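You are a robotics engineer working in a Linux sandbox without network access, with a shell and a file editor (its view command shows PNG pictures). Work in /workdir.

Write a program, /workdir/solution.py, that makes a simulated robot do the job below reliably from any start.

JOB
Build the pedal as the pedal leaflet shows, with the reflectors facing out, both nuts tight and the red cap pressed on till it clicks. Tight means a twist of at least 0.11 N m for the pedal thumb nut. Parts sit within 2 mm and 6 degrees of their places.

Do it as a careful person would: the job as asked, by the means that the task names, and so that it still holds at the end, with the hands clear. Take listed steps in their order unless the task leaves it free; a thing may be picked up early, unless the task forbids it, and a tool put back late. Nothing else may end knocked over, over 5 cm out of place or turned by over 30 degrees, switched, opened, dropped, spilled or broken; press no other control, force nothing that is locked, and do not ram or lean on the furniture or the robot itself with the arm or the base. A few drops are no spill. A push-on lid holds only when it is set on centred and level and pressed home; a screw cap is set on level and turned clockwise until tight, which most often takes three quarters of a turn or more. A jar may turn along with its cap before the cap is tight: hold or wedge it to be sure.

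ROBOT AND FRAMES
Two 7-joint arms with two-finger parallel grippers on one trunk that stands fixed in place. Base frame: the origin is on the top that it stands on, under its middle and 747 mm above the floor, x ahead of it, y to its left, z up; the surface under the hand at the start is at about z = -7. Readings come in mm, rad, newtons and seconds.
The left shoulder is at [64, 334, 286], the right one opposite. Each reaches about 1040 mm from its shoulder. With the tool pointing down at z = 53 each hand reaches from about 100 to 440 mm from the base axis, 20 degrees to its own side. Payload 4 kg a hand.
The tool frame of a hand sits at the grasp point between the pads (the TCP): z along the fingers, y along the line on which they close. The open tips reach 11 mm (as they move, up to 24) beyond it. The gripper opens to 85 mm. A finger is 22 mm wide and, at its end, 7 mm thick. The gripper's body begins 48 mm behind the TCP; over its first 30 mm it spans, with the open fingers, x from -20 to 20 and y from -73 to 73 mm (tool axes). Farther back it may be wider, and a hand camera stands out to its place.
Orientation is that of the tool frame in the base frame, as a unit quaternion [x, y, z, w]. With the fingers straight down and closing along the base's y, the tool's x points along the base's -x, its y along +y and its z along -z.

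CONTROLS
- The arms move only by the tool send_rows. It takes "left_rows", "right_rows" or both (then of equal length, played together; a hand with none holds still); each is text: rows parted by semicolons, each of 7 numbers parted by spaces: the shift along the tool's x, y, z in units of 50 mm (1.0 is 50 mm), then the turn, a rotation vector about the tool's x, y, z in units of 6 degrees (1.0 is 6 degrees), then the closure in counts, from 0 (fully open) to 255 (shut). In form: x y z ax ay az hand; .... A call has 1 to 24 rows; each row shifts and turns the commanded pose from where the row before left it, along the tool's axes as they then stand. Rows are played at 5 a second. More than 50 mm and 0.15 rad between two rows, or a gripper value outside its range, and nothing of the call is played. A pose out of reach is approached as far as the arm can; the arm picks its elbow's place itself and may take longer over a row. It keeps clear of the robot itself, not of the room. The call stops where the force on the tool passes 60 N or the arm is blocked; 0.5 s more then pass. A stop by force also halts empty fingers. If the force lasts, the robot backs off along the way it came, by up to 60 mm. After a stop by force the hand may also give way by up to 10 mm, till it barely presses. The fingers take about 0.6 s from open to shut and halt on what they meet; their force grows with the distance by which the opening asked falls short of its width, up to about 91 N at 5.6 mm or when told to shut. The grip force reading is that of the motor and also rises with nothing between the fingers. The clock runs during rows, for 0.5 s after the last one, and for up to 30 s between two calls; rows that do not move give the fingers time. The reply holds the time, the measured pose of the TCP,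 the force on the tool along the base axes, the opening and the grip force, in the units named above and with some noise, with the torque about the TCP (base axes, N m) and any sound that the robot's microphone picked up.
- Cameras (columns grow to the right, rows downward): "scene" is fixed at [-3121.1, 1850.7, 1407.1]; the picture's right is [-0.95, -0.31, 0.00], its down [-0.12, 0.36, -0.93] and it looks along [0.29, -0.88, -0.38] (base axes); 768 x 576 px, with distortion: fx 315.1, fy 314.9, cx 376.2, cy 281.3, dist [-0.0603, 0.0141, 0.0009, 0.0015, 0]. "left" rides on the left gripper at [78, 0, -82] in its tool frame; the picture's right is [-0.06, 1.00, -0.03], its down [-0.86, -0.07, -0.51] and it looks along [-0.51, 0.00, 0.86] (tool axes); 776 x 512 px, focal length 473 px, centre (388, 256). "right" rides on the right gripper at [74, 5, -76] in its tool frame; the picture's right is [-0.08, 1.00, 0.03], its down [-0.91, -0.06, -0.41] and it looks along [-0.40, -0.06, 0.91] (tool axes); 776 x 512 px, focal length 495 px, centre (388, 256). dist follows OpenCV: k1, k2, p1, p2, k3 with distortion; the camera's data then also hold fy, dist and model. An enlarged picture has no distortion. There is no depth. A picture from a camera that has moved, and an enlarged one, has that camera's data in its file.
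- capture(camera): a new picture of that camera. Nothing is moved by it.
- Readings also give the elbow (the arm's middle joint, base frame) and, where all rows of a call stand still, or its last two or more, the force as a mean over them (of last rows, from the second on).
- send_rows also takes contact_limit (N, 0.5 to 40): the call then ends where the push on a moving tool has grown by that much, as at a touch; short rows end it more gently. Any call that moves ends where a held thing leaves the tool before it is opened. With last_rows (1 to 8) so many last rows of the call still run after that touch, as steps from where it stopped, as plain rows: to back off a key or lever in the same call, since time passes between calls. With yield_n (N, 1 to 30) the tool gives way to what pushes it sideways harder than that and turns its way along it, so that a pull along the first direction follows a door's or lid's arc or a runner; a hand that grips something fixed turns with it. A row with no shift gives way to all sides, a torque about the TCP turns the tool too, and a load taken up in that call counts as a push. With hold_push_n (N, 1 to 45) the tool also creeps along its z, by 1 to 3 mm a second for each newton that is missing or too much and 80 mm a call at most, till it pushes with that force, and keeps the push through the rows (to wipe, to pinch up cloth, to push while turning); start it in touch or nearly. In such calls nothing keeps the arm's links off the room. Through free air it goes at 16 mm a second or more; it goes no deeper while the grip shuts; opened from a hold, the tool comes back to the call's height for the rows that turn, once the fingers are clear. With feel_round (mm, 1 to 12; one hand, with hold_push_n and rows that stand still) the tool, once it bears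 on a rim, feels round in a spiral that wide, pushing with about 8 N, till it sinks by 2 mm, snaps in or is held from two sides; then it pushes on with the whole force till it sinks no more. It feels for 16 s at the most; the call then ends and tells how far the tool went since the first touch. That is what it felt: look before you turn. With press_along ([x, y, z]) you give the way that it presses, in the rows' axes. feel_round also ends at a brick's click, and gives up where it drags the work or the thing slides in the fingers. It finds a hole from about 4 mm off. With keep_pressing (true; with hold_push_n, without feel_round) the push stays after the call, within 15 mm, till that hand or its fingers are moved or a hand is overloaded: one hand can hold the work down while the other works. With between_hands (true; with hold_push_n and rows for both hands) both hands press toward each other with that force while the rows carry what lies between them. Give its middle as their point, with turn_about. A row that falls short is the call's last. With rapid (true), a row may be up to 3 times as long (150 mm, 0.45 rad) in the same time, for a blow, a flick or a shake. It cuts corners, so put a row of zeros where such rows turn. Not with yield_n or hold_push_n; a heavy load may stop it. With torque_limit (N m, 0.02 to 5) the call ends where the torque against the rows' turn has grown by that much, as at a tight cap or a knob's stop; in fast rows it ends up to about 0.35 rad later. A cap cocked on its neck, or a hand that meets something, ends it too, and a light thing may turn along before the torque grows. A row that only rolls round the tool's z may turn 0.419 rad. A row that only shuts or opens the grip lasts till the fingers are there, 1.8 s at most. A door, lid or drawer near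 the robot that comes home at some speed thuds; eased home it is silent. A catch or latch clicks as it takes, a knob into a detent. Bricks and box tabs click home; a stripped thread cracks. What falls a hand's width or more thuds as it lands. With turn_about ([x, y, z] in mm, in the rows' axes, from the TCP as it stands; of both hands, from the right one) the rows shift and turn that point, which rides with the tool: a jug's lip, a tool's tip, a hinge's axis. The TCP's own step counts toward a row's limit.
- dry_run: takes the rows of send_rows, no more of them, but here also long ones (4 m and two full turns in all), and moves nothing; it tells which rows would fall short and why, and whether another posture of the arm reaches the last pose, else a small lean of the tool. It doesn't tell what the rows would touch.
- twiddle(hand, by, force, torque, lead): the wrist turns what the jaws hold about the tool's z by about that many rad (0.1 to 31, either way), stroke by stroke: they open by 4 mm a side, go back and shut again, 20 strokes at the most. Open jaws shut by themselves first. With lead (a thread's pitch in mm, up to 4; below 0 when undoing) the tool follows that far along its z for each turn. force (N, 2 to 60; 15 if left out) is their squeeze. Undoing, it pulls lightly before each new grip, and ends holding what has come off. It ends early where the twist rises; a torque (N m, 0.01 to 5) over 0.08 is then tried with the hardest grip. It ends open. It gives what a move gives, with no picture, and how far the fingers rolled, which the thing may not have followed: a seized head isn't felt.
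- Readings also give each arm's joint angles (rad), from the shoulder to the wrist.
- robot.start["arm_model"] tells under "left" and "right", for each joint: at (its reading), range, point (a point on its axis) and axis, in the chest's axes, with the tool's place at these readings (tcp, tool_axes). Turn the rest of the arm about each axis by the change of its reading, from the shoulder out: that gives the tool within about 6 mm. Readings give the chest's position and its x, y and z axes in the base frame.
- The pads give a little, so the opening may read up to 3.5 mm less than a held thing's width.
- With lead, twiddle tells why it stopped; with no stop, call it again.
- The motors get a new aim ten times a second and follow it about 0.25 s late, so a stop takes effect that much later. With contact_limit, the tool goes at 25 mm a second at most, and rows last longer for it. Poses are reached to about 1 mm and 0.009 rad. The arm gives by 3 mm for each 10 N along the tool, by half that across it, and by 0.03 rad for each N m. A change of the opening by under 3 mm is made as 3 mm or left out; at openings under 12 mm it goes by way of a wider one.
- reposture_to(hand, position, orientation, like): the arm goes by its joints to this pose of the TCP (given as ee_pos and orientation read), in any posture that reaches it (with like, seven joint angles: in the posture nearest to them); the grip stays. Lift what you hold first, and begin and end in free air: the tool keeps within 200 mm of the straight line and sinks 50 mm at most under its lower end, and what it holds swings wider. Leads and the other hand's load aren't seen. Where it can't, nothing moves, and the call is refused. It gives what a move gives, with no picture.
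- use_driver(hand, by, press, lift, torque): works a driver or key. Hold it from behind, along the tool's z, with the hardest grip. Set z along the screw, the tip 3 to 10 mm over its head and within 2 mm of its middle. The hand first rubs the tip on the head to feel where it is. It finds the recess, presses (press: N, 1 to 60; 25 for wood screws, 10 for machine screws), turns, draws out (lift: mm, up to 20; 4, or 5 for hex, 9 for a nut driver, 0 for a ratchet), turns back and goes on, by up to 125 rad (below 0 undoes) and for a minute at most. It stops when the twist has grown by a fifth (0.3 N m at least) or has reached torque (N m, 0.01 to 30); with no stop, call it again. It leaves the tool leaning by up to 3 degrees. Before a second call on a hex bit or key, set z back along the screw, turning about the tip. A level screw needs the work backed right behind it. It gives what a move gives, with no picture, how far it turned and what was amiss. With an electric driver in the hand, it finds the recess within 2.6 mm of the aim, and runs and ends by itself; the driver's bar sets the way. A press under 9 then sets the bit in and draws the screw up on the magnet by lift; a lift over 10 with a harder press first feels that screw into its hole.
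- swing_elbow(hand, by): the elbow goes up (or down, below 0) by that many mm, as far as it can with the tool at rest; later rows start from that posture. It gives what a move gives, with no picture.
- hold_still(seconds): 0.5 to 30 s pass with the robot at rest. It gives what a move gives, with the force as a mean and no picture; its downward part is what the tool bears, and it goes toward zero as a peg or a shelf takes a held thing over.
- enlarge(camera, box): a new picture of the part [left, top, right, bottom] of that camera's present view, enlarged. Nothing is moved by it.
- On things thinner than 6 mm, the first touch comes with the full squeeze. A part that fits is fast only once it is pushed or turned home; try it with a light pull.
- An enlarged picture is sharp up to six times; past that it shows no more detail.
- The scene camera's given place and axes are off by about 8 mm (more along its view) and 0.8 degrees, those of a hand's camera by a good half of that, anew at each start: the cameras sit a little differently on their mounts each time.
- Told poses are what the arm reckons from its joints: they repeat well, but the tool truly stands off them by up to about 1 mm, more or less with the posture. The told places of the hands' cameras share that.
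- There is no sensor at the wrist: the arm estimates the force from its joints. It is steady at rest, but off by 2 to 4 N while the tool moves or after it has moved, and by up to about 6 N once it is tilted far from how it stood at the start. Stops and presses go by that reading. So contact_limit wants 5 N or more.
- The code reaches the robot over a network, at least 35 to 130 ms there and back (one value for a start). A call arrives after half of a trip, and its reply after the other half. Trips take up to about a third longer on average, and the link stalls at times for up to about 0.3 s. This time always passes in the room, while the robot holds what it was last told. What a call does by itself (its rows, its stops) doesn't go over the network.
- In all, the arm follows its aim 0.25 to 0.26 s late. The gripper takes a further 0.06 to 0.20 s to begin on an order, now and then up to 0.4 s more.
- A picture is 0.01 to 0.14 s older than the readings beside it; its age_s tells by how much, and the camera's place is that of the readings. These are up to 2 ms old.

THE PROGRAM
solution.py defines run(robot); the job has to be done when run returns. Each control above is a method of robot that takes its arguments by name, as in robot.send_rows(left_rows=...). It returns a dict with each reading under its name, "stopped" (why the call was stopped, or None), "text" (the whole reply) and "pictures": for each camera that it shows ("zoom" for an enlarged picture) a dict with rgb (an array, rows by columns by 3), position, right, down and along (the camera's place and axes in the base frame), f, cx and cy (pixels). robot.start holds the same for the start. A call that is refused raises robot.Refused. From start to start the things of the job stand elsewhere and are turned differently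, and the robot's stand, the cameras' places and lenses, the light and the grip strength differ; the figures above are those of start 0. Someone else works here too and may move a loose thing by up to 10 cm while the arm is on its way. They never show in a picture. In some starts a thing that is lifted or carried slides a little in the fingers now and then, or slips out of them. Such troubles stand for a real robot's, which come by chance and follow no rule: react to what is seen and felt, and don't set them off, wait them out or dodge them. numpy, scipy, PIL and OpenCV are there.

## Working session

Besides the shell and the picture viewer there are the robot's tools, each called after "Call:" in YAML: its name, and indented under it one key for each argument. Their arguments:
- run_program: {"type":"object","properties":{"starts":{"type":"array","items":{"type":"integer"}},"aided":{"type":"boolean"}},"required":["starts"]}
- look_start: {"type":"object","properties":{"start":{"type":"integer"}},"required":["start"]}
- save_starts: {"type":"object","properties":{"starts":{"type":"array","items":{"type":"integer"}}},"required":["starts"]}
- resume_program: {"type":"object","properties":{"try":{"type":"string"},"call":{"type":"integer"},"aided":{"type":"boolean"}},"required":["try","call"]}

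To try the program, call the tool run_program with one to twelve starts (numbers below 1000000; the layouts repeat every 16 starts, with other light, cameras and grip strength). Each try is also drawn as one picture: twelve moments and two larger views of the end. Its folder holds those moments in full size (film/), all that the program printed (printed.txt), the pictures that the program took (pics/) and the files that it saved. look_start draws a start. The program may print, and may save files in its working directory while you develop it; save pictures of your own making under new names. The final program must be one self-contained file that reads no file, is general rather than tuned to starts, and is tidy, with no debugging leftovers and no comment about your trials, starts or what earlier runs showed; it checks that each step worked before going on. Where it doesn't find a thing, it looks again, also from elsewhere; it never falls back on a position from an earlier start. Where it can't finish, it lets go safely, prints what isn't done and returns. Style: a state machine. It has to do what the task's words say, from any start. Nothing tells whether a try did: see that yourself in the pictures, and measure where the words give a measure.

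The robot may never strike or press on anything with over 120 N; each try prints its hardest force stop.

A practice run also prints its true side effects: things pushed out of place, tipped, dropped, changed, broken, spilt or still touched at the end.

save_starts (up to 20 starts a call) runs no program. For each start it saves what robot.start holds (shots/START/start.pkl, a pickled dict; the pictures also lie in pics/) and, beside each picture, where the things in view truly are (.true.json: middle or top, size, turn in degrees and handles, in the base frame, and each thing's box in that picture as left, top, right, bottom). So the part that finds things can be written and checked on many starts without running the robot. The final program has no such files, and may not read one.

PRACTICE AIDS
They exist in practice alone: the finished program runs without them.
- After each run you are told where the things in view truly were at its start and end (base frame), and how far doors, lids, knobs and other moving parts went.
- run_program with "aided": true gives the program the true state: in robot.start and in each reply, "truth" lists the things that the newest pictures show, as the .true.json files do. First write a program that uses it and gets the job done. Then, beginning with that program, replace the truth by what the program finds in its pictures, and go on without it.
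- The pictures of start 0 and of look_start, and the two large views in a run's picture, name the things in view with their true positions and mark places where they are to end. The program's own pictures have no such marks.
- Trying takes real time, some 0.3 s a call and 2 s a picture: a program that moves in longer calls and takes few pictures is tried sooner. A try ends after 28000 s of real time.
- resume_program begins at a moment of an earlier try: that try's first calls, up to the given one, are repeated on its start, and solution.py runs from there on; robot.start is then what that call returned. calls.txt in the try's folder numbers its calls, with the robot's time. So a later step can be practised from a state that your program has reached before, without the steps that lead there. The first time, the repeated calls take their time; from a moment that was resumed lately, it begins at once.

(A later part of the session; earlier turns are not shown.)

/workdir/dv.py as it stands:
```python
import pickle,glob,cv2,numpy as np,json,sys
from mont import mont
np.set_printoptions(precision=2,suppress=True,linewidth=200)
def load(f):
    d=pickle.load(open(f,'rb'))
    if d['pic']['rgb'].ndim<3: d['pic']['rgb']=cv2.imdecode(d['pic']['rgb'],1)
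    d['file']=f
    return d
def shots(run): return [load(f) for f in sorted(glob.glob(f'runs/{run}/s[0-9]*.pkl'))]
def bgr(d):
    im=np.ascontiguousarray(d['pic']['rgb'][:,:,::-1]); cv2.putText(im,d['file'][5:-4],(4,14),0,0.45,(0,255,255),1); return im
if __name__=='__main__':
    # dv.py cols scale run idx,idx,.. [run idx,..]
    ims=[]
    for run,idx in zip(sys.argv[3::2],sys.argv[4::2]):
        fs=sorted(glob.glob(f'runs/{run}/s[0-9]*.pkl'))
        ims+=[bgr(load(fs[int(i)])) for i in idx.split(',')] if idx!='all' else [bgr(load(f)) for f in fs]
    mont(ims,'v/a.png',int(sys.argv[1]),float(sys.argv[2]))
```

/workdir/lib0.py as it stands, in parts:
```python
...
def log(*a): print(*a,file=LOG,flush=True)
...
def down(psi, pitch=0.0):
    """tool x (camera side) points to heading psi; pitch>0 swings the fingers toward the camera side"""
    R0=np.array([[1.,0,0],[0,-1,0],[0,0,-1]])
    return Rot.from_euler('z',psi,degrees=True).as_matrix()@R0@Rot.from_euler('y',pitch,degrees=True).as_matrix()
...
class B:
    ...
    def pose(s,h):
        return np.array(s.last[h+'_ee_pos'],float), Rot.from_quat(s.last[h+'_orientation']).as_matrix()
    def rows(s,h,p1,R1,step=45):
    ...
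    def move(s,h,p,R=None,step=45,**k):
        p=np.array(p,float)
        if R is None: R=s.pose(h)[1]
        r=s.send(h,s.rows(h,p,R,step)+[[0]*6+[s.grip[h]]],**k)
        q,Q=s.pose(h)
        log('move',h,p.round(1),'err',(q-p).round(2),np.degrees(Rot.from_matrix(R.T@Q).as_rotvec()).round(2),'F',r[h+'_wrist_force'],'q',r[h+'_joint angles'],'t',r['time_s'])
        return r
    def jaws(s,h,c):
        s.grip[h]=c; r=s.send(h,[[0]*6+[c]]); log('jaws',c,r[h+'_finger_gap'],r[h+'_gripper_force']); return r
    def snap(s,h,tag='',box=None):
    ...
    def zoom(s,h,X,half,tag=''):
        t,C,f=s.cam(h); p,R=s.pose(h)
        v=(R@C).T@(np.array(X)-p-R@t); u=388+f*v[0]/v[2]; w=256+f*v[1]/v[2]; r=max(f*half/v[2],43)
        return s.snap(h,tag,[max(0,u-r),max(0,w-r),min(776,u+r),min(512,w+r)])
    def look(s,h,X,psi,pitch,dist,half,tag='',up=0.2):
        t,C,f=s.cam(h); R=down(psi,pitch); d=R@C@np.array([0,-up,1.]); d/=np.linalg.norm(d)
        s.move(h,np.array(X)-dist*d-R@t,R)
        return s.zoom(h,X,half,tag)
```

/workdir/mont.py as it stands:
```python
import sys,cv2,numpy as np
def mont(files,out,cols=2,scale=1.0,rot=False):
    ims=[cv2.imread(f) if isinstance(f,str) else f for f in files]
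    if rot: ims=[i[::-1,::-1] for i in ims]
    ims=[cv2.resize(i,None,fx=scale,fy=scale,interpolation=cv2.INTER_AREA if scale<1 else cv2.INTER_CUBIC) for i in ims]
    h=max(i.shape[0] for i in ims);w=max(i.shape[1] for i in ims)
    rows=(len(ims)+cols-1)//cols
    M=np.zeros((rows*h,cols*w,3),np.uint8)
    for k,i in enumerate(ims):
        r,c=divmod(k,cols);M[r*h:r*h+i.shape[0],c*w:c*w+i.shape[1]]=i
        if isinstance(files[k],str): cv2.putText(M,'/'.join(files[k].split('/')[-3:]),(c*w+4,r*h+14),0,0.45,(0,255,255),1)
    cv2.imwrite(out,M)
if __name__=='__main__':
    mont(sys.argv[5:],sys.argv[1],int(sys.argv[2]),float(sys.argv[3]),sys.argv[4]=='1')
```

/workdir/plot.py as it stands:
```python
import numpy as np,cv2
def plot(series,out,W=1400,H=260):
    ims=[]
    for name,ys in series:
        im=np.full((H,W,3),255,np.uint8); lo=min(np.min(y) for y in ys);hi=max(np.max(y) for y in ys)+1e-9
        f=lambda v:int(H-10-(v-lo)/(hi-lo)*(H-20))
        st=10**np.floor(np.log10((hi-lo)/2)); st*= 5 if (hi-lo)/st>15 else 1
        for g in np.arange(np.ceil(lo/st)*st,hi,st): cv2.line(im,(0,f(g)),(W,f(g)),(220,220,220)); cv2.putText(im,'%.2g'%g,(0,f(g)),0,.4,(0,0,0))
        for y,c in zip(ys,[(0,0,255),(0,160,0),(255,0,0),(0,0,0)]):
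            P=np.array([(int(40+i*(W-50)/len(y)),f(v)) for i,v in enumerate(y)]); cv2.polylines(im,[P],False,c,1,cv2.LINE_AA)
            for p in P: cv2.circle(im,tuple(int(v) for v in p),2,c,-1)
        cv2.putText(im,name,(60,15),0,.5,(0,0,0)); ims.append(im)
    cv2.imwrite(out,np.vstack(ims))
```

```bash
cd /workdir; python3 -c "
import pickle,numpy as np
from plot import plot
from scipy.spatial.transform import Rotation as Rot
np.set_printoptions(precision=2,suppress=True,linewidth=200)
D=pickle.load(open('runs/008_start3/D.pkl','rb'))
R=Rot.from_quat(D[0][3]).as_matrix();p0=np.array(D[0][2])
C=np.array([d[1] for d in D]);M=np.array([R.T@(np.array(d[2])-p0) for d in D]);W=np.array([np.degrees(Rot.from_matrix(R.T@Rot.from_quat(d[3]).as_matrix()).as_rotvec()) for d in D])
Q=np.array([d[4] for d in D])
plot([('x',[C[:,0],M[:,0]]),('y',[C[:,1],M[:,1]]),('err xyz',list((M-C[:,:3]).T)),('rot err',list((W-C[:,3:]).T))],'v/a.png')
for i in range(0,44): print(C[i,:2],M[i],((Q[i]-Q[0])*1000).round().astype(int),D[i][5])
"
```

```text
[0. 0.] [0. 0. 0.] [0 0 0 0 0 0 0] [-0.8, -0.5, -1.2]
[0.25 0.  ] [ 0.8  -0.3   0.11] [ 0  2  0 -4  0  2  0] [-0.3, -0.5, -1.3]
[0.5 0. ] [ 0.8  -0.3   0.11] [ 0  2  0 -4  0  2  0] [-0.3, -0.6, -1.6]
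[0.75 0.  ] [ 0.8  -0.3   0.11] [ 0  2  0 -4  0  2  0] [-0.3, -0.4, -1.2]
[1. 0.] [1.4  0.49 0.11] [ 3  2  0 -4  2  2 -2] [-0.2, -0.7, -1.8]
[1.25 0.  ] [1.3  0.49 0.11] [ 2  2  0 -4  2  2 -2] [-0.4, -0.9, -1.8]
[1.5 0. ] [1.9  0.09 0.11] [ 3  4  0 -5  2  4 -2] [-0.9, 0.2, -1.7]
[1.75 0.  ] [ 1.9   0.09 -0.09] [ 3  4  0 -5  2  4 -2] [-0.9, 0.0, -1.8]
[2. 0.] [1.9  0.09 0.01] [ 3  4  0 -5  2  4 -2] [-0.9, 0.1, -1.8]
[2.25 0.  ] [1.9  0.09 0.01] [ 3  4  0 -5  2  4 -2] [-0.7, 0.2, -1.5]
[2.5 0. ] [ 2.8  -0.22  0.02] [ 3  6  0 -9  2  4 -3] [-1.4, 0.1, -1.7]
[2.75 0.  ] [ 2.8  -0.22 -0.08] [ 3  6  0 -9  2  4 -3] [-1.2, 0.1, -1.6]
[3. 0.] [ 2.8  -0.22 -0.08] [ 3  6  0 -9  2  4 -3] [-1.3, 0.2, -1.7]
[3.25 0.  ] [ 2.8  -0.22 -0.08] [ 3  6  0 -9  2  4 -3] [-1.4, 0.4, -1.7]
[3.5 0. ] [3.4  0.58 0.02] [ 5  6  0 -9  4  4 -5] [-0.9, 0.5, -1.6]
[3.25 0.  ] [3.4  0.48 0.02] [ 5  6  0 -9  2  4 -5] [-1.1, 0.5, -1.8]
[3. 0.] [3.4  0.48 0.02] [ 5  6  0 -9  2  4 -5] [-0.7, 0.5, -1.9]
[2.75 0.  ] [ 2.9  -0.62  0.12] [ 3  6  0 -9  2  4 -3] [-0.6, 0.2, -0.9]
[2.5 0. ] [ 2.9  -0.52  0.02] [ 3  6  0 -9  2  4 -3] [-0.5, 0.1, -0.8]
[2.25 0.  ] [ 2.9  -0.52  0.02] [ 3  6  0 -9  2  4 -3] [-0.4, 0.2, -0.9]
[2. 0.] [ 1.8  -0.01  0.11] [ 2  4  0 -5  2  4 -2] [0.2, -0.5, -0.2]
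[1.75 0.  ] [ 1.8  -0.01  0.21] [ 2  4  0 -5  2  4 -2] [0.1, -0.6, -0.1]
[1.5 0. ] [1.8  0.09 0.21] [ 2  4  0 -5  2  4 -2] [0.3, -0.7, 0.0]
[1.25 0.  ] [ 1.8  -0.01  0.21] [ 2  4  0 -5  2  4 -2] [0.3, -0.7, -0.1]
[1. 0.] [ 1.8  -0.01  0.21] [ 2  4  0 -5  2  4 -2] [0.3, -0.6, 0.0]
[0.75 0.  ] [ 1.8  -0.01  0.21] [ 2  4  0 -5  2  4 -2] [-0.1, -0.7, 0.0]
[0.5 0. ] [1.   0.59 0.11] [ 2  2  0 -2  0  2 -2] [0.0, -1.1, -0.4]
[0.25 0.  ] [1.   0.59 0.11] [ 2  2  0 -2  0  2 -2] [0.1, -1.0, -0.4]
[0. 0.] [ 0.5 -0.5  0.1] [-2  2  0 -2  0  2  2] [0.5, -0.7, -0.1]
[0.   0.25] [ 0.6 -0.4  0. ] [ 0  2  0 -2  0  2  0] [0.6, -0.5, -0.3]
[0.  0.5] [1.2  0.39 0.01] [ 2  2  0 -2  2  2 -2] [0.5, -0.1, -0.6]
[0.   0.75] [1.1  0.39 0.01] [ 2  2  0 -2  0  2 -2] [0.4, 0.0, -0.6]
[0. 1.] [1.1  0.39 0.01] [ 2  2  0 -2  0  2 -2] [0.5, -0.3, -0.6]
[0.   1.25] [1.1  0.29 0.01] [ 2  2  0 -2  0  2 -2] [0.4, 0.0, -0.7]
[0.  1.5] [0.  0.9 0.2] [ 0  0 -2  1  0  0 -2] [0.7, 0.2, -0.3]
[0.   1.75] [0.61 1.7  0.11] [ 3  0 -2  0  0  0 -3] [0.5, 0.9, -0.4]
[0. 2.] [0.51 1.7  0.21] [ 3  0 -2  0  0  0 -3] [0.4, 1.2, -0.6]
[0.   2.25] [0.51 1.7  0.21] [ 3  0 -2  0  0  0 -3] [0.3, 1.1, -0.6]
[0.  2.5] [0.51 1.7  0.21] [ 3  0 -2  0  0  0 -3] [0.7, 1.2, -0.5]
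[0.   2.75] [0.51 1.7  0.11] [ 3  0 -2  0  0  0 -3] [0.6, 1.1, -0.8]
[0. 3.] [0.51 1.7  0.21] [ 3  0 -2  0  0  0 -3] [0.3, 1.1, -0.8]
[0.   3.25] [1.21 2.59 0.21] [ 5  0 -2  0  0  0 -7] [-0.6, 0.9, -0.9]
[0.  3.5] [1.21 2.59 0.21] [ 5  0 -2  0  0  0 -7] [-0.6, 1.1, -1.0]
[0.   3.25] [1.21 2.49 0.21] [ 5  0 -2  0  0  0 -7] [-0.5, 1.1, -0.6]
```

View /workdir/v/a.png

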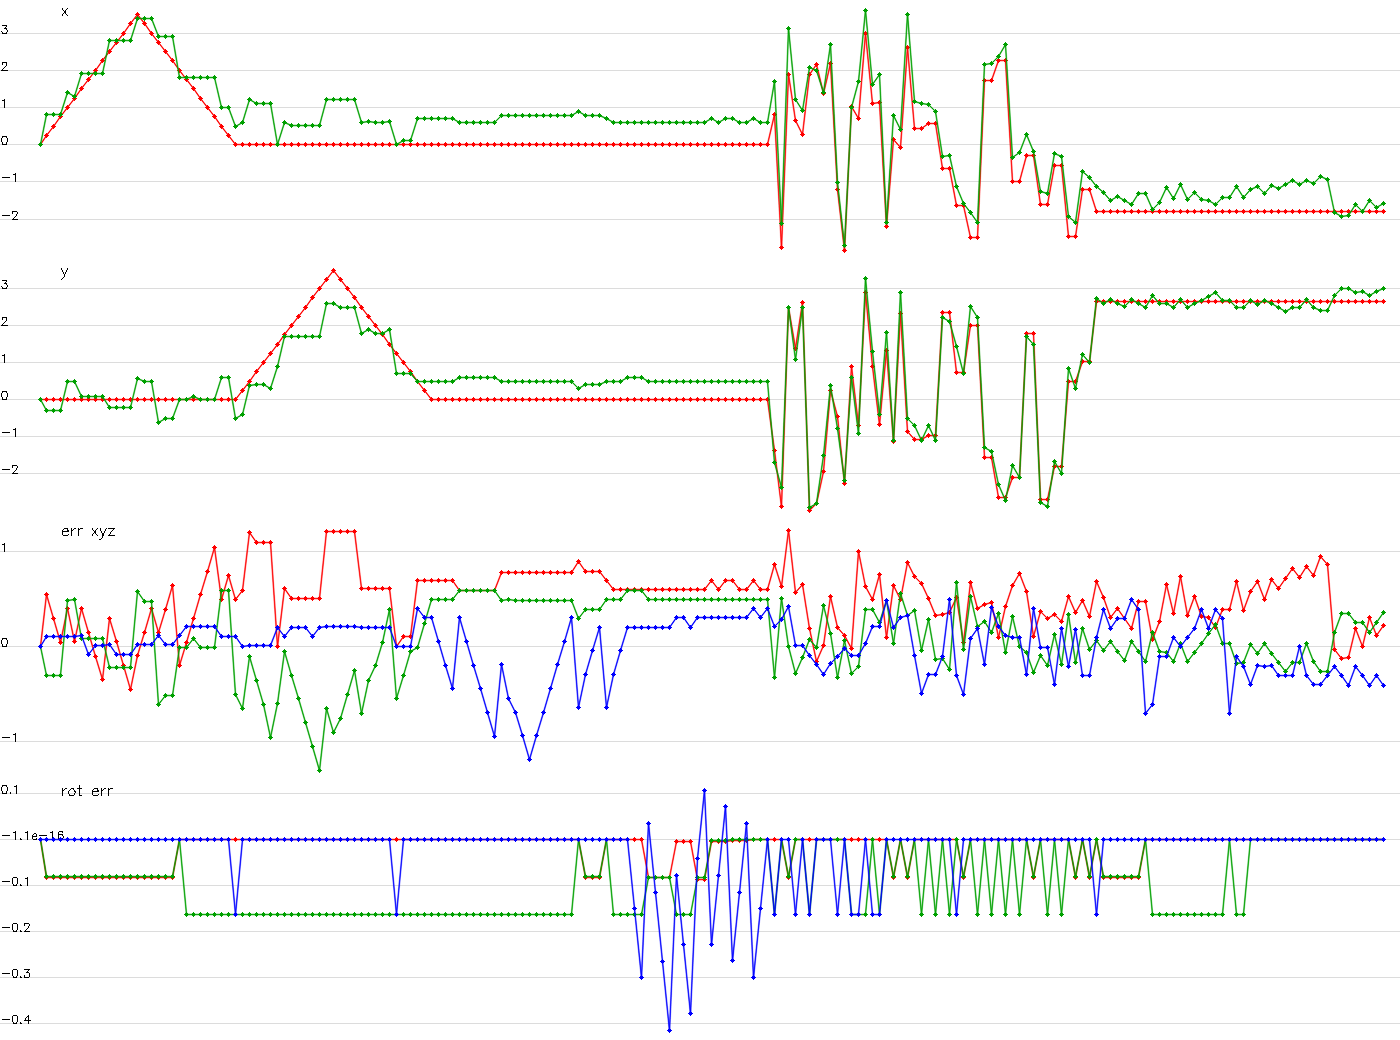

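```bash
cd /workdir; cat lib0.py > solution.py; cat >> solution.py <<'E'
def run(robot):
    b=B(robot)
    b.move('right',[330,-520,340],down(0,0))
    h='left'
    b.move(h,[260,0,330],down(-84,0))
    X=[210,-178,23]
    for psi,pit,d,up in [(-84,0,200,.2),(-84,0,350,.4),(-84,0,160,0.0),(-84,25,200,.1),(-84,-25,200,.4),(-30,0,220,.1),(30,0,220,.1),(-140,0,220,.1),(-200,0,220,.1),(0,-25,250,.3)]:
        b.look(h,X,psi,pit,d+30,15,'bear',up=up)
    b.move(h,[260,0,250],down(-84,0))
    for c in (0,100,200): 
        b.jaws(h,c); b.snap(h,'fing')
    b.zoom(h,[0,0,0],1) if 0 else None
    p,R=b.pose(h); b.zoom(h,p+R@[11,0,5],25,'fing')
    b.jaws(h,0)
    J=np.array([213,-18,0])
    for psi,pit in [(6,-30),(-40,-25),(50,-20),(-84,20)]:
        b.look(h,J+[0,0,75],psi,pit,280,75,'jig',up=0.3); b.zoom(h,J+[0,0,118],25,'jigtop')
    for name,X,half in [('block',[292,-152,60],28),('plate',[352,-229,24],35),('barrel',[207,-317,60],28)]:
        for psi,pit in [(-70,10),(-70,-30),(0,-10)]:
            b.look(h,X,psi,pit,230,half,name)
    b.move(h,[300,-100,250],down(-70,0))
    def show(X,psi,c0,c1,tag,dz,half):
        b.jaws(h,c0); b.move(h,[X[0],X[1],190],down(psi,0)); b.move(h,[X[0],X[1],X[2]+30]);b.move(h,X,down(psi,0),step=10); b.jaws(h,c1); b.move(h,[X[0],X[1],190],step=25)
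        b.move(h,[330,-40,300],down(-90,75))
        b.move('right',[330,-230,260],down(-90,-70)) if 0 else b.move('right',[330,-250,300],down(90,100))
        p,R=b.pose(h); b.zoom('right',p+R@[0,0,dz],half,tag)
        b.move(h,[330,-40,300],down(-90,0)); p,R=b.pose(h); b.zoom('right',p+R@[0,0,dz],half,tag)
        b.move('right',[330,-520,340],down(60,0))
        b.move(h,[X[0],X[1],190],down(psi,0)); b.move(h,[X[0],X[1],X[2]+10]); b.move(h,X,down(psi,0),step=5); b.jaws(h,c0); b.move(h,[X[0],X[1],190],step=25)
    show([308,-234,37],-155,140,210,'nut',21,15)
    show([260,-306,37],-10,140,215,'cap',21,15)
    show([292,-152,80],3,140,210,'block',45,40)
E
```

```text
(no output)
```

Call:
run_program:
  starts: [3]
  aided: true

```text
start 3: the program ran to its end; ended at 176 s after 116 calls; force stops 0; side effects: none; picture: runs/009_start3/film.png
truly, at the start (base frame, mm): rubber tread block middle [292.0, -152.0, 41.0], turned -177.0 degrees; pedal end plate middle [352.0, -229.0, 23.0], turned 112.0 degrees; pedal thumb nut middle [308.0, -234.0, 16.0], turned 97.0 degrees; cassette leaflet middle [556.0, 249.0, 123.0], turned -84.0 degrees; pedal leaflet middle [546.0, -244.0, 123.0], turned -77.0 degrees; pedal board middle [268.0, -12.0, 11.0], turned -84.0 degrees; pedal spindle in its jig middle [213.0, -18.0, 69.0], turned -84.0 degrees
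truly, at the end (base frame, mm): rubber tread block middle [218.0, 182.0, 41.0], turned -139.0 degrees; pedal reflector middle [253.0, 282.0, 40.0], turned 86.0 degrees; pedal reflector middle [253.0, 174.0, 40.0], turned 97.0 degrees; pedal thumb nut middle [137.0, 86.0, 4.0], turned 119.0 degrees; pedal spindle in its jig middle [213.0, -18.0, 69.0], turned -84.0 degrees; pedal board middle [268.0, -12.0, 11.0], turned -84.0 degrees; pedal leaflet middle [546.0, -244.0, 123.0], turned -77.0 degrees; hub in its jig middle [354.0, -3.0, -158.0], turned -84.0 degrees; cassette board middle [400.0, 1.0, -224.0], turned -84.0 degrees
```

```bash
cd /workdir; grep jaws runs/009_start3/log.txt | tr '\n' ';'; python3 dv.py 3 0.8 009_start3 13,14,15,31,33,35,32,34,36
```

```text
jaws 0 85.2 0.0;jaws 100 52.4 0.1;jaws 200 18.4 0.1;jaws 0 84.8 0.0;jaws 140 38.4 0.0;jaws 210 18.0 28.8;jaws 140 38.9 0.0;jaws 140 38.9 0.1;jaws 215 17.6 43.5;jaws 140 38.4 0.1;jaws 140 38.4 0.0;jaws 210 14.4 0.3;jaws 140 38.4 0.1;
```

View /workdir/v/a.png

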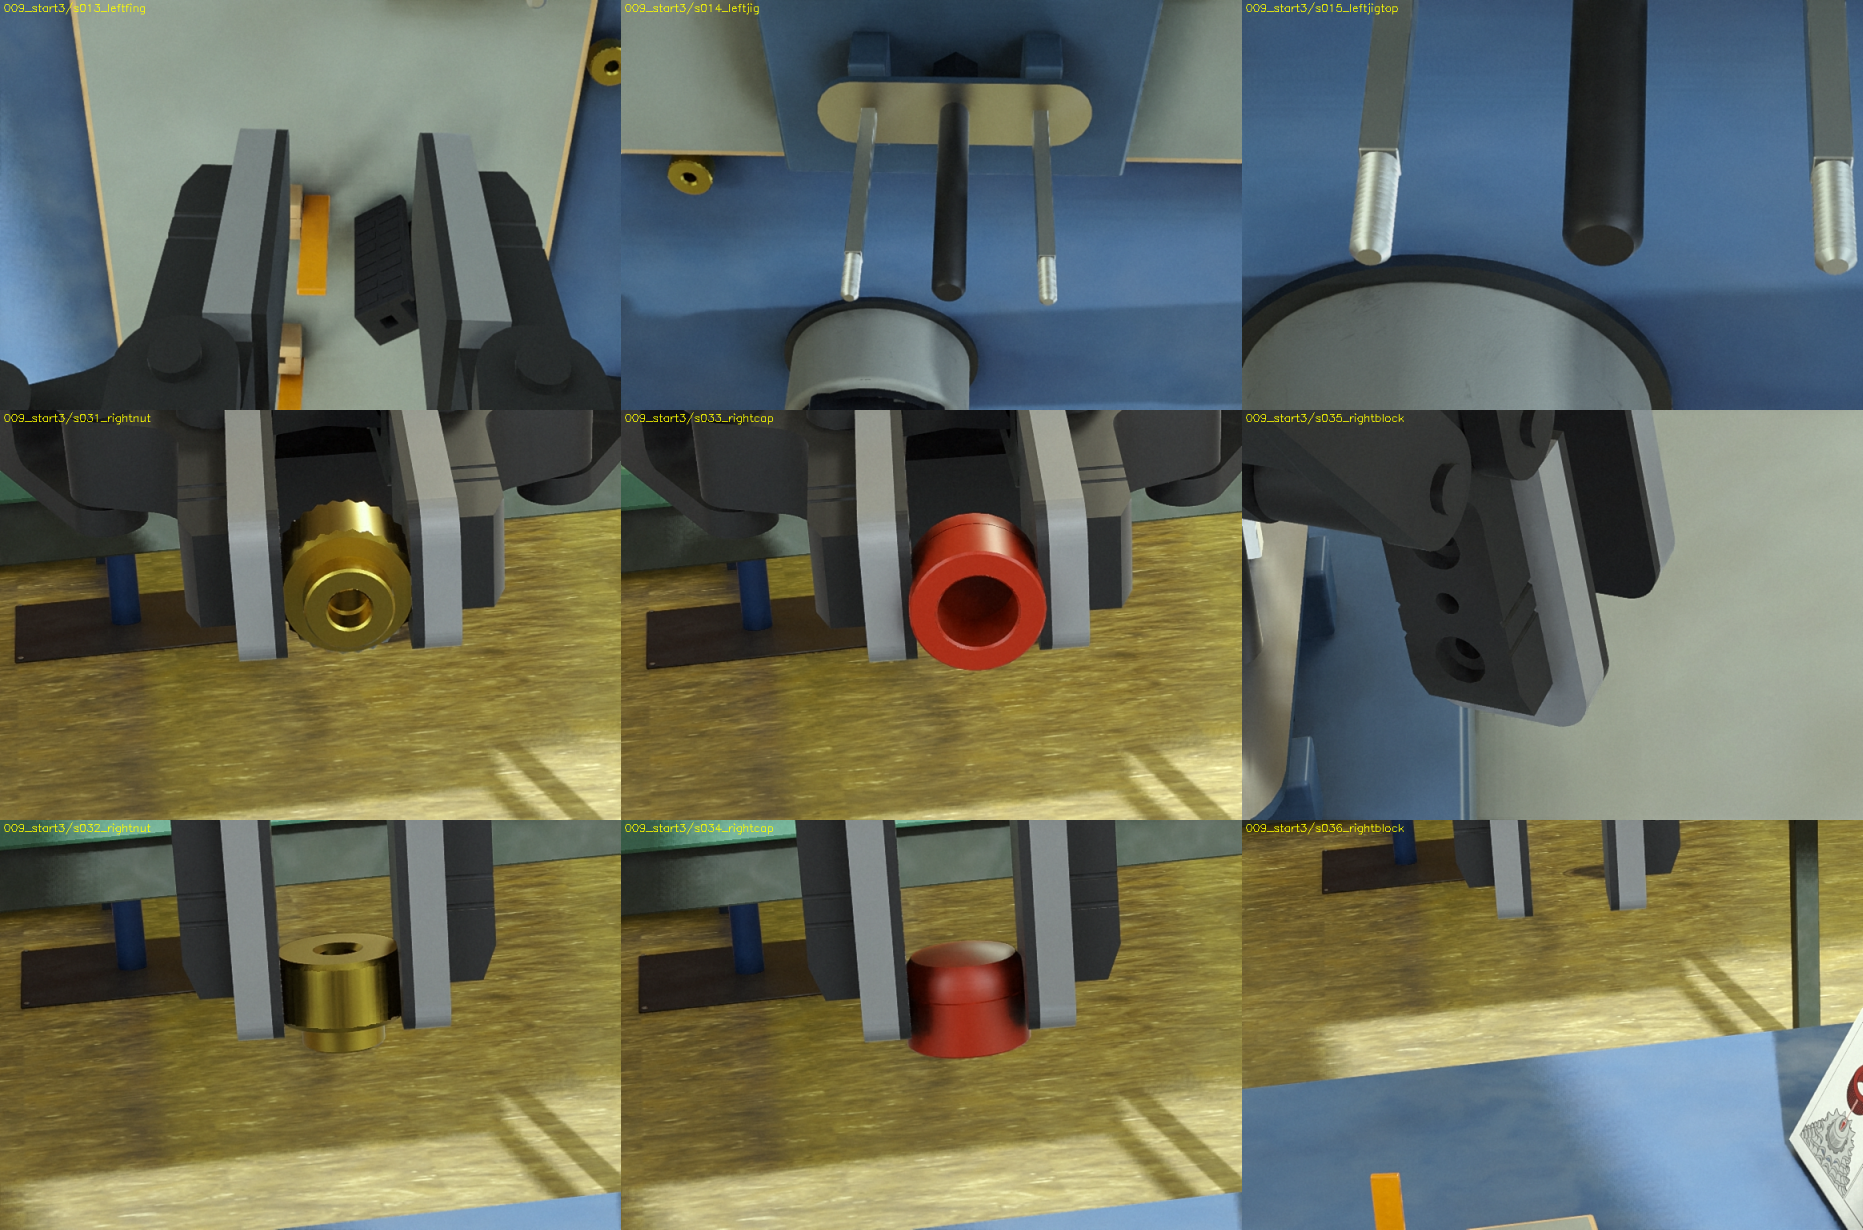

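```bash
cd /workdir; tail -16 runs/009_start3/log.txt | head -5 | cut -c1-190; mkdir -p src; cat > src/a_geom.py <<'E'
import cv2
import numpy as np
from scipy.spatial.transform import Rotation

# --------------------------------------------------------------------------- frames

X, Y, Z = np.eye(3)


def unit(v):
    return v / (np.linalg.norm(v, axis=-1, keepdims=True) + 1e-12)


def wrap(degrees, period=360.0):
    return (degrees + period / 2) % period - period / 2


def spin(degrees):
    """The rotation matrix of a rotation vector given in degrees."""
    return cv2.Rodrigues(np.radians(np.asarray(degrees, float)))[0]


def unspin(rotation):
    return Rotation.from_matrix(rotation).as_rotvec(degrees=True)


def frame(place=(0, 0, 0), rotation=None):
    pose = np.eye(4)
    pose[:3, 3] = place
    if rotation is not None:
        pose[:3, :3] = rotation
    return pose


def turn(degrees):
    return frame(rotation=spin(degrees))


def grow(scale):
    return np.diag([scale, scale, scale, 1.0])


def raised(pose, height):
    return frame(height * Z) @ pose


def carry(pose, points):
    return np.asarray(points, float) @ pose[:3, :3].T + pose[:3, 3]


def bearing_of(vector):
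    return np.degrees(np.arctan2(vector[1], vector[0]))


def angle_between(a, b):
    return np.degrees(np.arccos(np.clip(unit(a) @ unit(b), -1, 1)))


inv = np.linalg.inv

# --------------------------------------------------------------------------- shapes


def circle(radius, x=0.0, y=0.0, sides=40):
    angles = np.arange(sides) * 2 * np.pi / sides
    return np.c_[x + radius * np.cos(angles), y + radius * np.sin(angles)]


def rectangle(x0, x1, y0, y1):
    return np.array([[x0, y0], [x1, y0], [x1, y1], [x0, y1]], float)


def stadium(length, width):
    angles = np.linspace(-np.pi / 2, np.pi / 2, 15)
    end = np.c_[(length - width) / 2 + width / 2 * np.cos(angles), width / 2 * np.sin(angles)]
    return np.r_[end, -end]


class Shape:
    """A rigid thing: points along its edges, and the convex solids that can hide them."""

    def __init__(self, spacing):
        self.spacing = spacing
        self.points, self.tangents, self.side_a, self.side_b = (np.zeros((0, 3)) for _ in range(4))
        self.crease = np.zeros(0)
        self.solids = []

    def edge(self, start, end, side_a, side_b, crease=1.0):
        """An edge between two faces; crease is its weight where it is not on the outline."""
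        start, end = np.asarray(start, float), np.asarray(end, float)
        count = max(1, round(np.linalg.norm(end - start) / self.spacing))
        along = (np.arange(count)[:, None] + 0.5) / count
        self.points = np.r_[self.points, start + along * (end - start)]
        self.tangents = np.r_[self.tangents, [unit(end - start)] * count]
        self.side_a = np.r_[self.side_a, [side_a] * count]
        self.side_b = np.r_[self.side_b, [side_b] * count]
        self.crease = np.r_[self.crease, [crease] * count]
        return self

    def mark(self, outline, z, facing=1, weight=1.0):
        """A closed line on a level face: a hole's rim or a change of colour."""
        for a, b in zip(outline, np.roll(outline, -1, 0)):
            self.edge([*a, z], [*b, z], facing * Z, facing * Z, weight)
        return self

    @staticmethod
    def walls(outline, z0, z1, top):
        low = np.c_[outline, np.full(len(outline), z0)]
        high = np.c_[outline if top is None else top, np.full(len(outline), z1)]
        return low, high, unit(np.cross(np.roll(low, -1, 0) - low, high - low))

    def wire(self, outline, z0, z1, top=None, creases=(1.0, 1.0, 1.0)):
        """The edges of a prism or frustum; creases weigh its foot, side and top edges."""
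        low, high, normals = self.walls(outline, z0, z1, top)
        for i in range(len(low)):
            if creases[0] is not None:
                self.edge(low[i - 1], low[i], normals[i - 1], -Z, creases[0])
            if creases[2] is not None:
                self.edge(high[i - 1], high[i], normals[i - 1], Z, creases[2])
            sharp = normals[i - 1] @ normals[i] < 0.8
            self.edge(low[i], high[i], normals[i - 1], normals[i], creases[1] * sharp)
        return self

    def bulk(self, outline, z0, z1, top=None):
        low, _, normals = self.walls(outline, z0, z1, top)
        self.solids.append(np.r_[np.c_[normals, -np.sum(normals * low, 1)],
                                 [[0, 0, -1, z0], [0, 0, 1, -z1]]])
        return self

    def solid(self, outline, z0, z1, top=None, creases=(1.0, 1.0, 1.0)):
        return self.wire(outline, z0, z1, top, creases).bulk(outline, z0, z1, top)

    def weights(self, eye):
        """How well each edge point should show from the eye, hiding aside."""
        rays = eye - self.points
        a = np.sum(rays * self.side_a, 1) > 0
        b = np.sum(rays * self.side_b, 1) > 0
        return np.where(a != b, 1.0, self.crease * (a & b))

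    def hides(self, points, eye, margin):
        """Which of the points the solids, swollen by the margin, hide from the eye."""
        hidden = np.zeros(len(points), bool)
        for planes in self.solids:
            at_point = points @ planes[:, :3].T + planes[:, 3] - margin
            at_eye = planes[:, :3] @ eye + planes[:, 3] - margin
            change = at_point - at_eye
            crossing = at_point / np.where(np.abs(change) < 1e-9, 1e-9, change)
            enter = np.where(at_point > 0, np.where(at_eye > 0, 2, crossing), 0).max(1)
            leave = np.where((at_eye > 0) & (at_point <= 0), crossing, 1).min(1)
            hidden |= enter < leave
        return hidden

    def distance(self, points):
        """A lower bound of the points' distances from the solids; negative inside."""
        return np.min([(points @ p[:, :3].T + p[:, 3]).max(1) for p in self.solids], 0)


E
cat > src/c_fit.py <<'E'
# --------------------------------------------------------------------------- pictures and edge fitting


class View:
    """One picture of a hand camera. The hand's correction turns the told camera into the true one."""

    def __init__(self, picture, hand, gap):
        self.hand, self.gap = hand, gap
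        self.rgb = np.ascontiguousarray(picture["rgb"])
        self.focal = float(picture["f"])
        self.centre = np.array([picture["cx"], picture["cy"]], float) - 0.5
        self.size = np.array(self.rgb.shape[1::-1])
        self.told = camera_pose(picture)
        self.tone = np.log(cv2.GaussianBlur(self.rgb.astype(np.float32), (0, 0), 0.7) + 40)

    @property
    def camera(self):
        return self.told @ self.hand.correction

    @property
    def tool(self):
        return self.told @ inv(self.hand.told_mount)

    def pixels(self, in_camera):
        return self.centre + self.focal * in_camera[..., :2] / np.maximum(in_camera[..., 2:], 1.0)

    def project(self, points):
        return self.pixels(carry(inv(self.camera), points))

    def holds(self, pixels, border=3):
        return np.all((pixels > border) & (pixels < self.size - 1 - border), -1)

    def fingers(self):
        return jaws_shape(round(self.gap * 2) / 2), self.tool


def camera_pose(picture):
    axes = np.array([picture["right"], picture["down"], picture["along"]], float).T
    return frame(picture["position"], Rotation.from_matrix(axes).as_matrix())


def sample(image, pixels):
    return cv2.remap(image, pixels.astype(np.float32), None, cv2.INTER_LINEAR,
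                     borderMode=cv2.BORDER_REPLICATE)


class Sight:
    """A shape in one view; place(x) gives its pose in the camera for the unknowns x."""

    def __init__(self, view, shape, place, screens=()):
        self.view, self.shape, self.place = view, shape, place
        self.screens = [(other, inv(pose) @ view.camera) for other, pose in screens]

    def visible(self, x):
        pose = self.place(x)
        eye = inv(pose)[:3, 3]
        weights = self.shape.weights(eye)
        chosen = np.flatnonzero(weights)
        points = carry(pose, self.shape.points[chosen])
        tangents = unit(self.shape.tangents[chosen] @ pose[:3, :3].T)
        across = np.linalg.norm(np.cross(tangents, unit(points)), axis=1)
        keep = (points[:, 2] > 20) & self.view.holds(self.view.pixels(points), 6) & (across > 0.15)
        keep &= ~self.shape.hides(self.shape.points[chosen], eye, -0.05)
        for other, from_camera in self.screens:
            keep &= ~other.hides(carry(from_camera, points), from_camera[:3, 3], 0.4)
        return chosen[keep], (weights[chosen] * across)[keep]

    def scan(self, x, sigma, offsets):
        """Edge strength across each visible edge point, at offsets given in mm at the thing.

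        Returns the strengths, how each point moves across its edge with x (mm per sigma),
        the points' weights and the size of a pixel there."""
        chosen, weights = self.visible(x)
        if len(chosen) < 3:
            return None
        view, own = self.view, self.shape.points[chosen]
        pose = self.place(x)
        points = carry(pose, own)
        pixels, grain = view.pixels(points), points[:, 2] / view.focal
        along = unit(view.pixels(carry(pose, own + 0.1 * self.shape.tangents[chosen])) - pixels)
        normal = along[:, ::-1] * [1, -1]
        moved = [view.pixels(carry(self.place(x + 0.01 * step), own)) - pixels for step in np.diag(sigma)]
        slopes = 100 * np.sum(np.array(moved) * normal, 2).T * grain[:, None]
        line = pixels[:, None] + (offsets / grain[:, None])[..., None] * normal[:, None]
        half = np.maximum(1.0, 0.7 * (offsets[1] - offsets[0]) / grain)[:, None, None] * normal[:, None]
        rise = sum(sample(view.tone, line + half + k * along[:, None])
                   - sample(view.tone, line - half + k * along[:, None]) for k in (-1.5, 0, 1.5)) / 3
        drift = sample(view.tone, line + along[:, None]) - sample(view.tone, line - along[:, None])
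        return np.maximum(contrast(rise) - contrast(drift), 0), slopes, weights, grain


def contrast(change):
    """The size of a change of tone; a change of hue counts double, as shadows have little of it."""
    grey = change.mean(-1, keepdims=True)
    return np.sqrt(grey[..., 0] ** 2 + 4 * np.mean((change - grey) ** 2, -1))


def scan_all(sights, x, sigma, offsets):
    scans = [s for s in (sight.scan(x, sigma, offsets) for sight in sights) if s is not None]
    return [np.concatenate(part) for part in zip(*scans)] if scans else None


def search_step(sights, x, sigma, reach):
    """The change of x, within about reach mm, that lays the most edge points on edges."""
    offsets = np.linspace(-1.4 * reach, 1.4 * reach, 57)
    scan = scan_all(sights, x, sigma, offsets)
    if scan is None:
        return np.zeros(len(x))
    strength, slopes, weights, _ = (part[::1 + len(scan[0]) // 500] for part in scan)
    merit = (strength / (strength + 0.1) * weights[:, None]).astype(np.float32)
    merit[:, [0, -1]] = merit.mean(1, keepdims=True)
    random = np.random.default_rng(0)
    stiffness = np.eye(len(x)) + slopes.T @ slopes / len(slopes) * len(x) * (1.6 / reach) ** 2
    spread = np.linalg.cholesky(inv(stiffness))
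    best, rows = np.zeros((1, len(x))), np.arange(len(merit))
    for width, blur in ((1.0, 2.0), (0.4, 1.2), (0.15, 0.7)):
        tries = best[random.integers(len(best), size=900)] + width * random.normal(size=(900, len(x))) @ spread.T
        tries = np.r_[best, tries]
        columns = np.rint((tries @ slopes.T - offsets[0]) / (offsets[1] - offsets[0]))
        soft = cv2.GaussianBlur(merit, (13, 1), blur)
        scores = soft[rows, np.clip(columns, 0, len(offsets) - 1).astype(int)].mean(1)
        best = tries[np.argsort(0.001 * np.sum(tries ** 2, 1) - scores)[:12]]
    return best[0] * sigma


def nearest_edges(strength, offsets, expected, tolerance):
    """For each edge point, the offset and strength of the likeliest edge near the expected offset."""
    before, here, after = strength[:, :-2], strength[:, 1:-1], strength[:, 2:]
    peak = (here >= before) & (here > after)
    shift = np.clip(0.5 * (before - after) / np.minimum(before - 2 * here + after, -1e-9), -0.5, 0.5)
    place = offsets[1:-1] + shift * (offsets[1] - offsets[0])
    merit = peak * here / (here + 0.3) * np.exp(-0.5 * ((place - expected[:, None]) / tolerance[:, None]) ** 2)
    pick = np.arange(len(merit)), merit.argmax(1)
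    return place[pick], here[pick] * peak[pick]


def fit(sights, guess, sigma, reach):
    """Fit the unknowns to the edges in the pictures. Returns them and the share of edges found."""
    guess, sigma = np.array(guess, float), np.array(sigma, float)
    x = guess.copy()
    while reach > 0.9:
        x += search_step(sights, x, sigma, reach)
        reach /= 3
    quality = 0.0
    for slack in (2.0, 1.0):
        grain = max(np.linalg.norm(carry(s.place(x), s.shape.points.mean(0))) / s.view.focal for s in sights)
        offsets = np.linspace(-1, 1, 49) * max(1.2, 5 * grain)
        scan = scan_all(sights, x, sigma, offsets)
        if scan is None:
            return x, 0.0
        strength, slopes, weights, grains = scan
        tolerance = slack * np.hypot(0.15, 0.8 * grains)
        step = np.zeros(len(x))
        for _ in range(5):
            place, found = nearest_edges(strength, offsets, slopes @ step, tolerance)
            agree = found ** 2 / (found ** 2 + 0.05 ** 2) / (1 + ((place - slopes @ step) / tolerance) ** 4)
            trust = 0.3 * weights * agree / tolerance ** 2
            step = np.linalg.solve((slopes.T * trust) @ slopes + np.eye(len(x)),
                                   slopes.T @ (trust * place) - (x - guess) / sigma)
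        x += step * sigma
        quality = np.sum(weights * agree) / (np.sum(weights) + 5)
    return x, quality


def nudged(pose, x, pivot=(0, 0, 0)):
    """The pose shifted by x[:3] and turned about its own pivot by x[3:6], along the outer axes."""
    middle = carry(pose, pivot)
    return frame(middle + x[:3], spin(x[3:6])) @ frame(-middle) @ pose


E
cat > dev.py <<'E'
import glob,functools,pickle,json,sys,time
for _f in sorted(glob.glob('/workdir/src/*.py')): exec(compile(open(_f).read(),_f,'exec'))
from dv import load,shots
from mont import mont
class FH:
    def __init__(s,name): s.name=name; s.correction=np.eye(4); s.told_mount=None
def views(run):
    S=shots(run); H={n:FH(n) for n in ('left','right')}; V=[]
    for n in H:
        M=[inv(frame(d[n+'_ee_pos'],Rotation.from_quat(d[n+'_orientation']).as_matrix()))@camera_pose(d['pic']) for d in S if d['hand']==n]
        if M: H[n].told_mount=frame(np.median([m[:3,3] for m in M],0),Rotation.from_matrix([m[:3,:3] for m in M]).mean().as_matrix())
    for d in S:
        v=View(d['pic'],H[d['hand']],d[d['hand']+'_finger_gap']); v.d=d; V.append(v)
    return V,H
def draw(view,items,k=1,im=None,crop=None,screens=()):
    im=cv2.resize(view.rgb[:,:,::-1],None,fx=k,fy=k,interpolation=cv2.INTER_CUBIC) if im is None else im
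    allp=[]
    for shape,pose in items:
        ch,w=Sight(view,shape,lambda x:inv(view.camera)@pose,screens).visible(None)
        P=(view.project(carry(pose,shape.points[ch]))+.5)*k-.5; allp+=list(P)
        for p in P: cv2.circle(im,(int(p[0]*16),int(p[1]*16)),12,(0,255,0),-1,cv2.LINE_AA,4)
    if crop and allp:
        c=(np.min(allp,0)+np.max(allp,0))/2; r=max(np.ptp(allp,axis=0).max()/2*1.25,20)
        M=np.array([[crop/2/r,0,crop/2-c[0]*crop/2/r],[0,crop/2/r,crop/2-c[1]*crop/2/r]]); im=cv2.warpAffine(im,M,(crop,crop),flags=cv2.INTER_AREA)
    return im
def rectify(view,pose,xr,yr,res,grid=True,gain=1):
    xs=np.arange(xr[0],xr[1],1/res);ys=np.arange(yr[1],yr[0],-1/res)
    G=np.stack([*np.meshgrid(xs,ys),np.zeros((len(ys),len(xs)))],-1)
    im=np.ascontiguousarray(sample(view.rgb,view.project(carry(pose,G)))[:,:,::-1])
    if gain!=1: im=(255*(im/255.)**(1/gain)).astype(np.uint8)
    if grid:
        st=1 if res>=12 else 5
        for x in range(int(np.ceil(xr[0]/st))*st,int(xr[1])+1,st):
            for y in range(int(np.ceil(yr[0]/st))*st,int(yr[1])+1,st):
                p=(int(round((x-xr[0])*res)),int(round((yr[1]-y)*res))); big=x%(5*st)==0 and y%(5*st)==0
                cv2.circle(im,p,2 if big else 0,(0,255,255) if big else (0,255,0),-1)
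                if big: cv2.putText(im,'%d,%d'%(x,y),(p[0]+2,p[1]-2),0,.33,(0,255,255))
    return im
E
cat > t1.py <<'E'
from dev import *
from scipy.optimize import least_squares
V,H=views('009_start3')
E=[]
for v in V[:10]:
    r=v.rgb.astype(float); m=((r[...,2]-r[...,1])/(r[...,2]+20)>0.3).astype(np.uint8)
    cs,hi=cv2.findContours(m,cv2.RETR_CCOMP,cv2.CHAIN_APPROX_NONE)
    i=max([i for i in range(len(cs)) if hi[0][i][3]>=0],key=lambda i:cv2.contourArea(cs[i]),default=None)
    if i is None or cv2.contourArea(cs[i])<2000: print('skip');continue
    E.append((v,cs[hi[0][i][3]][::10,0].astype(float),cs[i][::10,0].astype(float)))
def back(v,px,z,C):
    cam=v.told@C; d=np.c_[(px-v.centre)/v.focal,np.ones(len(px))]@cam[:3,:3].T
    return (cam[:3,3]+d*((z-cam[2,3])/d[:,2:]))[:,:2]
def res(x):
    C=frame(x[:3],spin(x[3:6]));o=[]
    for v,a,b in E:
        o+=[np.linalg.norm(back(v,a,x[8],C)-x[6:8],axis=1)-x[9],np.linalg.norm(back(v,b,x[8],C)-x[6:8],axis=1)-x[10]]
    return np.concatenate(o)
s=least_squares(res,[0]*6+[210,-178,23,8,6.5],loss='soft_l1',f_scale=.3);x=s.x;print(x,np.std(s.fun))
C=frame(x[:3],spin(x[3:6]))
for v,a,b in E: e=cv2.fitEllipse((back(v,a,x[8],C)-x[6:8]).astype(np.float32)*100); print(np.array(e[0])/100,np.array(e[1])/100)
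H['left'].correction=C; print((H['left'].told_mount@C)[:3,3],H['left'].told_mount[:3,3]); np.save('C3.npy',C)
ims=[rectify(V[i],V[i].tool@frame([11,0,0],np.c_[Y,Z,X]),xr,(-30,30),13) for i,xr in ((13,(-22,22)),(10,(38,55)),(10,(-55,-38)),(11,(22,39)),(11,(-39,-22)))]
cv2.imwrite('v/a.png',np.hstack(ims))
E
python3 t1.py
```

```text
move left [ 260. -306.  190.] err [18.3 77.6  6.7] [0. 0. 0.] F [-0.6, -0.2, -0.2] q [1.67, 1.372, 2.021, 1.103, 1.541, -2.047, -3.058] t 150.2
jaws 140 38.4 0.0
move left [ 292. -152.  190.] err [-13.2 -74.3   5.9] [-0.83  0.68 37.44] F [-0.5, 1.3, -1.5] q [1.672, 1.372, 2.023, 1.115, 1.545, -2.047, -3.061] t 151.7
move left [ 292. -152.  110.] err [0.  0.1 0.1] [-0.14 -0.08 -0.  ] F [-0.8, -0.3, -0.3] q [1.78, 1.332, 1.709, 1.517, 1.789, -1.709, -2.773] t 153.0
move left [ 292. -152.   80.] err [-0.6  0.3 16.2] [-0.35  0.34 20.95] F [-1.0, 0.4, -1.5] q [1.78, 1.356, 1.7, 1.518, 1.773, -1.702, -3.061] t 154.2
[  -4.69    0.29    1.88   -0.18   -0.4    -0.05  209.8  -178.79   23.81    8.22    6.45] 0.13564674169213772
[-0.07 -0.15] [16.44 16.46]
[-0.1   0.08] [16.49 16.53]
[-0.07  0.08] [16.45 16.47]
[-0.38 -0.02] [16.46 16.47]
[0.12 0.08] [16.44 16.44]
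[0.06 0.08] [16.41 16.44]
[0.1  0.14] [16.39 16.47]
[ 0.07 -0.22] [16.37 16.4 ]
[ 0.13 -0.13] [16.44 16.49]
[ 0.07 -0.02] [16.38 16.44]
[ 75.34  -2.72 -75.25] [ 76.52   2.   -76.66]
```

View /workdir/v/a.png

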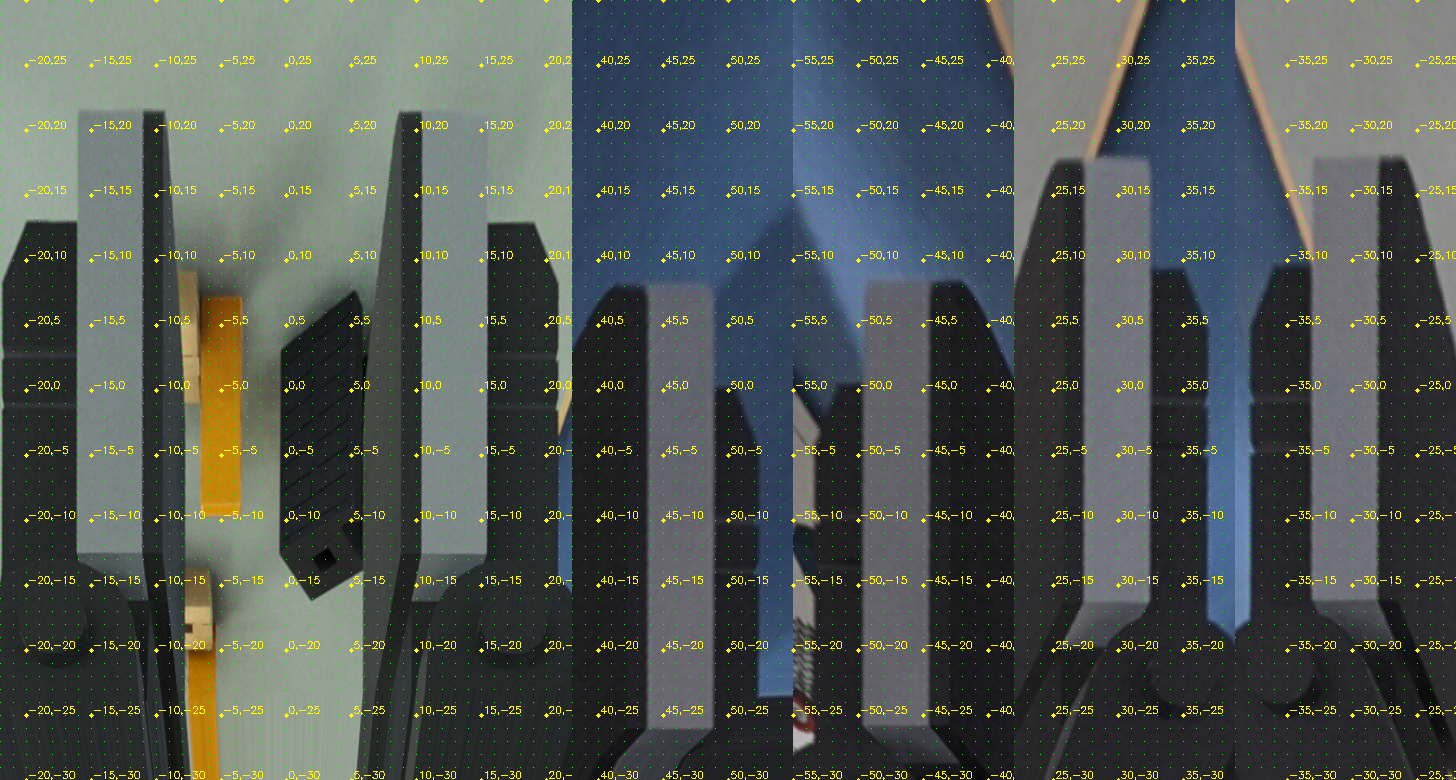

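```bash
cd /workdir; cat > t2.py <<'E'
from dev import *
V,H=views('009_start3'); H['left'].correction=np.load('C3.npy')
def fitw(vs,shape,P0,sig,reach):
    S=[Sight(v,shape,lambda x,c=inv(v.camera):c@nudged(P0,x)@grow(1+x[6])) for v in vs]
    x,q=fit(S,np.zeros(7),sig,reach); P=nudged(P0,x)
    print(P[:3,3].round(2),'yaw %.2f scale %.4f q %.2f'%(bearing_of(P[:3,0]),1+x[6],q)); return P
if __name__=='__main__':
    e=1e-3
    J=frame([212.8,-18.8,51],spin([0,0,-84]))
    J=fitw(V[14:22:2],Shape(2).solid(stadium(88,24),-3,0),J,[1,1,2,e,e,1,.02],3)
    B=fitw(V[14:22:2],Shape(4).solid(rectangle(-65,65,-45,45),-20,0),raised(J,-22),[1,1,4,e,e,1,.02],6)
    P=fitw(V[25:28],Shape(2).solid(stadium(88,24),-3,0),frame([352,-229.5,25],spin([0,0,112])),[1,1,2,e,e,1,.02],3)
    K=fitw(V[22:25],Shape(1).mark(rectangle(-3,3,-3,3),0),frame([294,-152.5,74],spin([0,0,-177])),[2,2,1,e,e,1,.05],3)
    A=fitw(V[28:31],Shape(2).solid(circle(12.25),-64,0),frame([207,-317.5,74]),[1,1,2,e,e,e,.02],3)
    pickle.dump((J,B,P,K,A),open('poses3.pkl','wb'))
    side=frame([0,0,0],np.c_[X,Z,-Y])
    a=rectify(V[14],J@side,(-48,48),(-30,85),7)
    b=rectify(V[15],J@side,(-33,33),(58,84),16); c=rectify(V[17],J@side,(-33,33),(58,82.3),16)
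    cv2.imwrite('v/a.png',np.hstack([a[:805],np.vstack([b,c])[:805]]))
    a=rectify(V[22],K,(-13,17),(-11.5,11.5),24,gain=2); b=rectify(V[28],A,(-13,13),(-11.5,11.5),24); c=rectify(V[25],P,(-33,34.2),(-7,7),20)
    cv2.imwrite('v/b.png',np.vstack([np.hstack([a,b])[:,:1344],c[:,:1344]]))
E
python3 t2.py
```

```text
[213.09 -18.27  49.75] yaw -84.26 scale 1.0168 q 0.67
[213.03 -18.46  28.1 ] yaw -84.21 scale 0.9860 q 0.56
[ 351.84 -229.17   24.27] yaw 111.55 scale 0.9967 q 0.72
[ 293.99 -152.47   72.25] yaw -176.93 scale 0.9695 q 0.61
[ 206.51 -317.3    72.91] yaw 0.00 scale 0.9736 q 0.68
```

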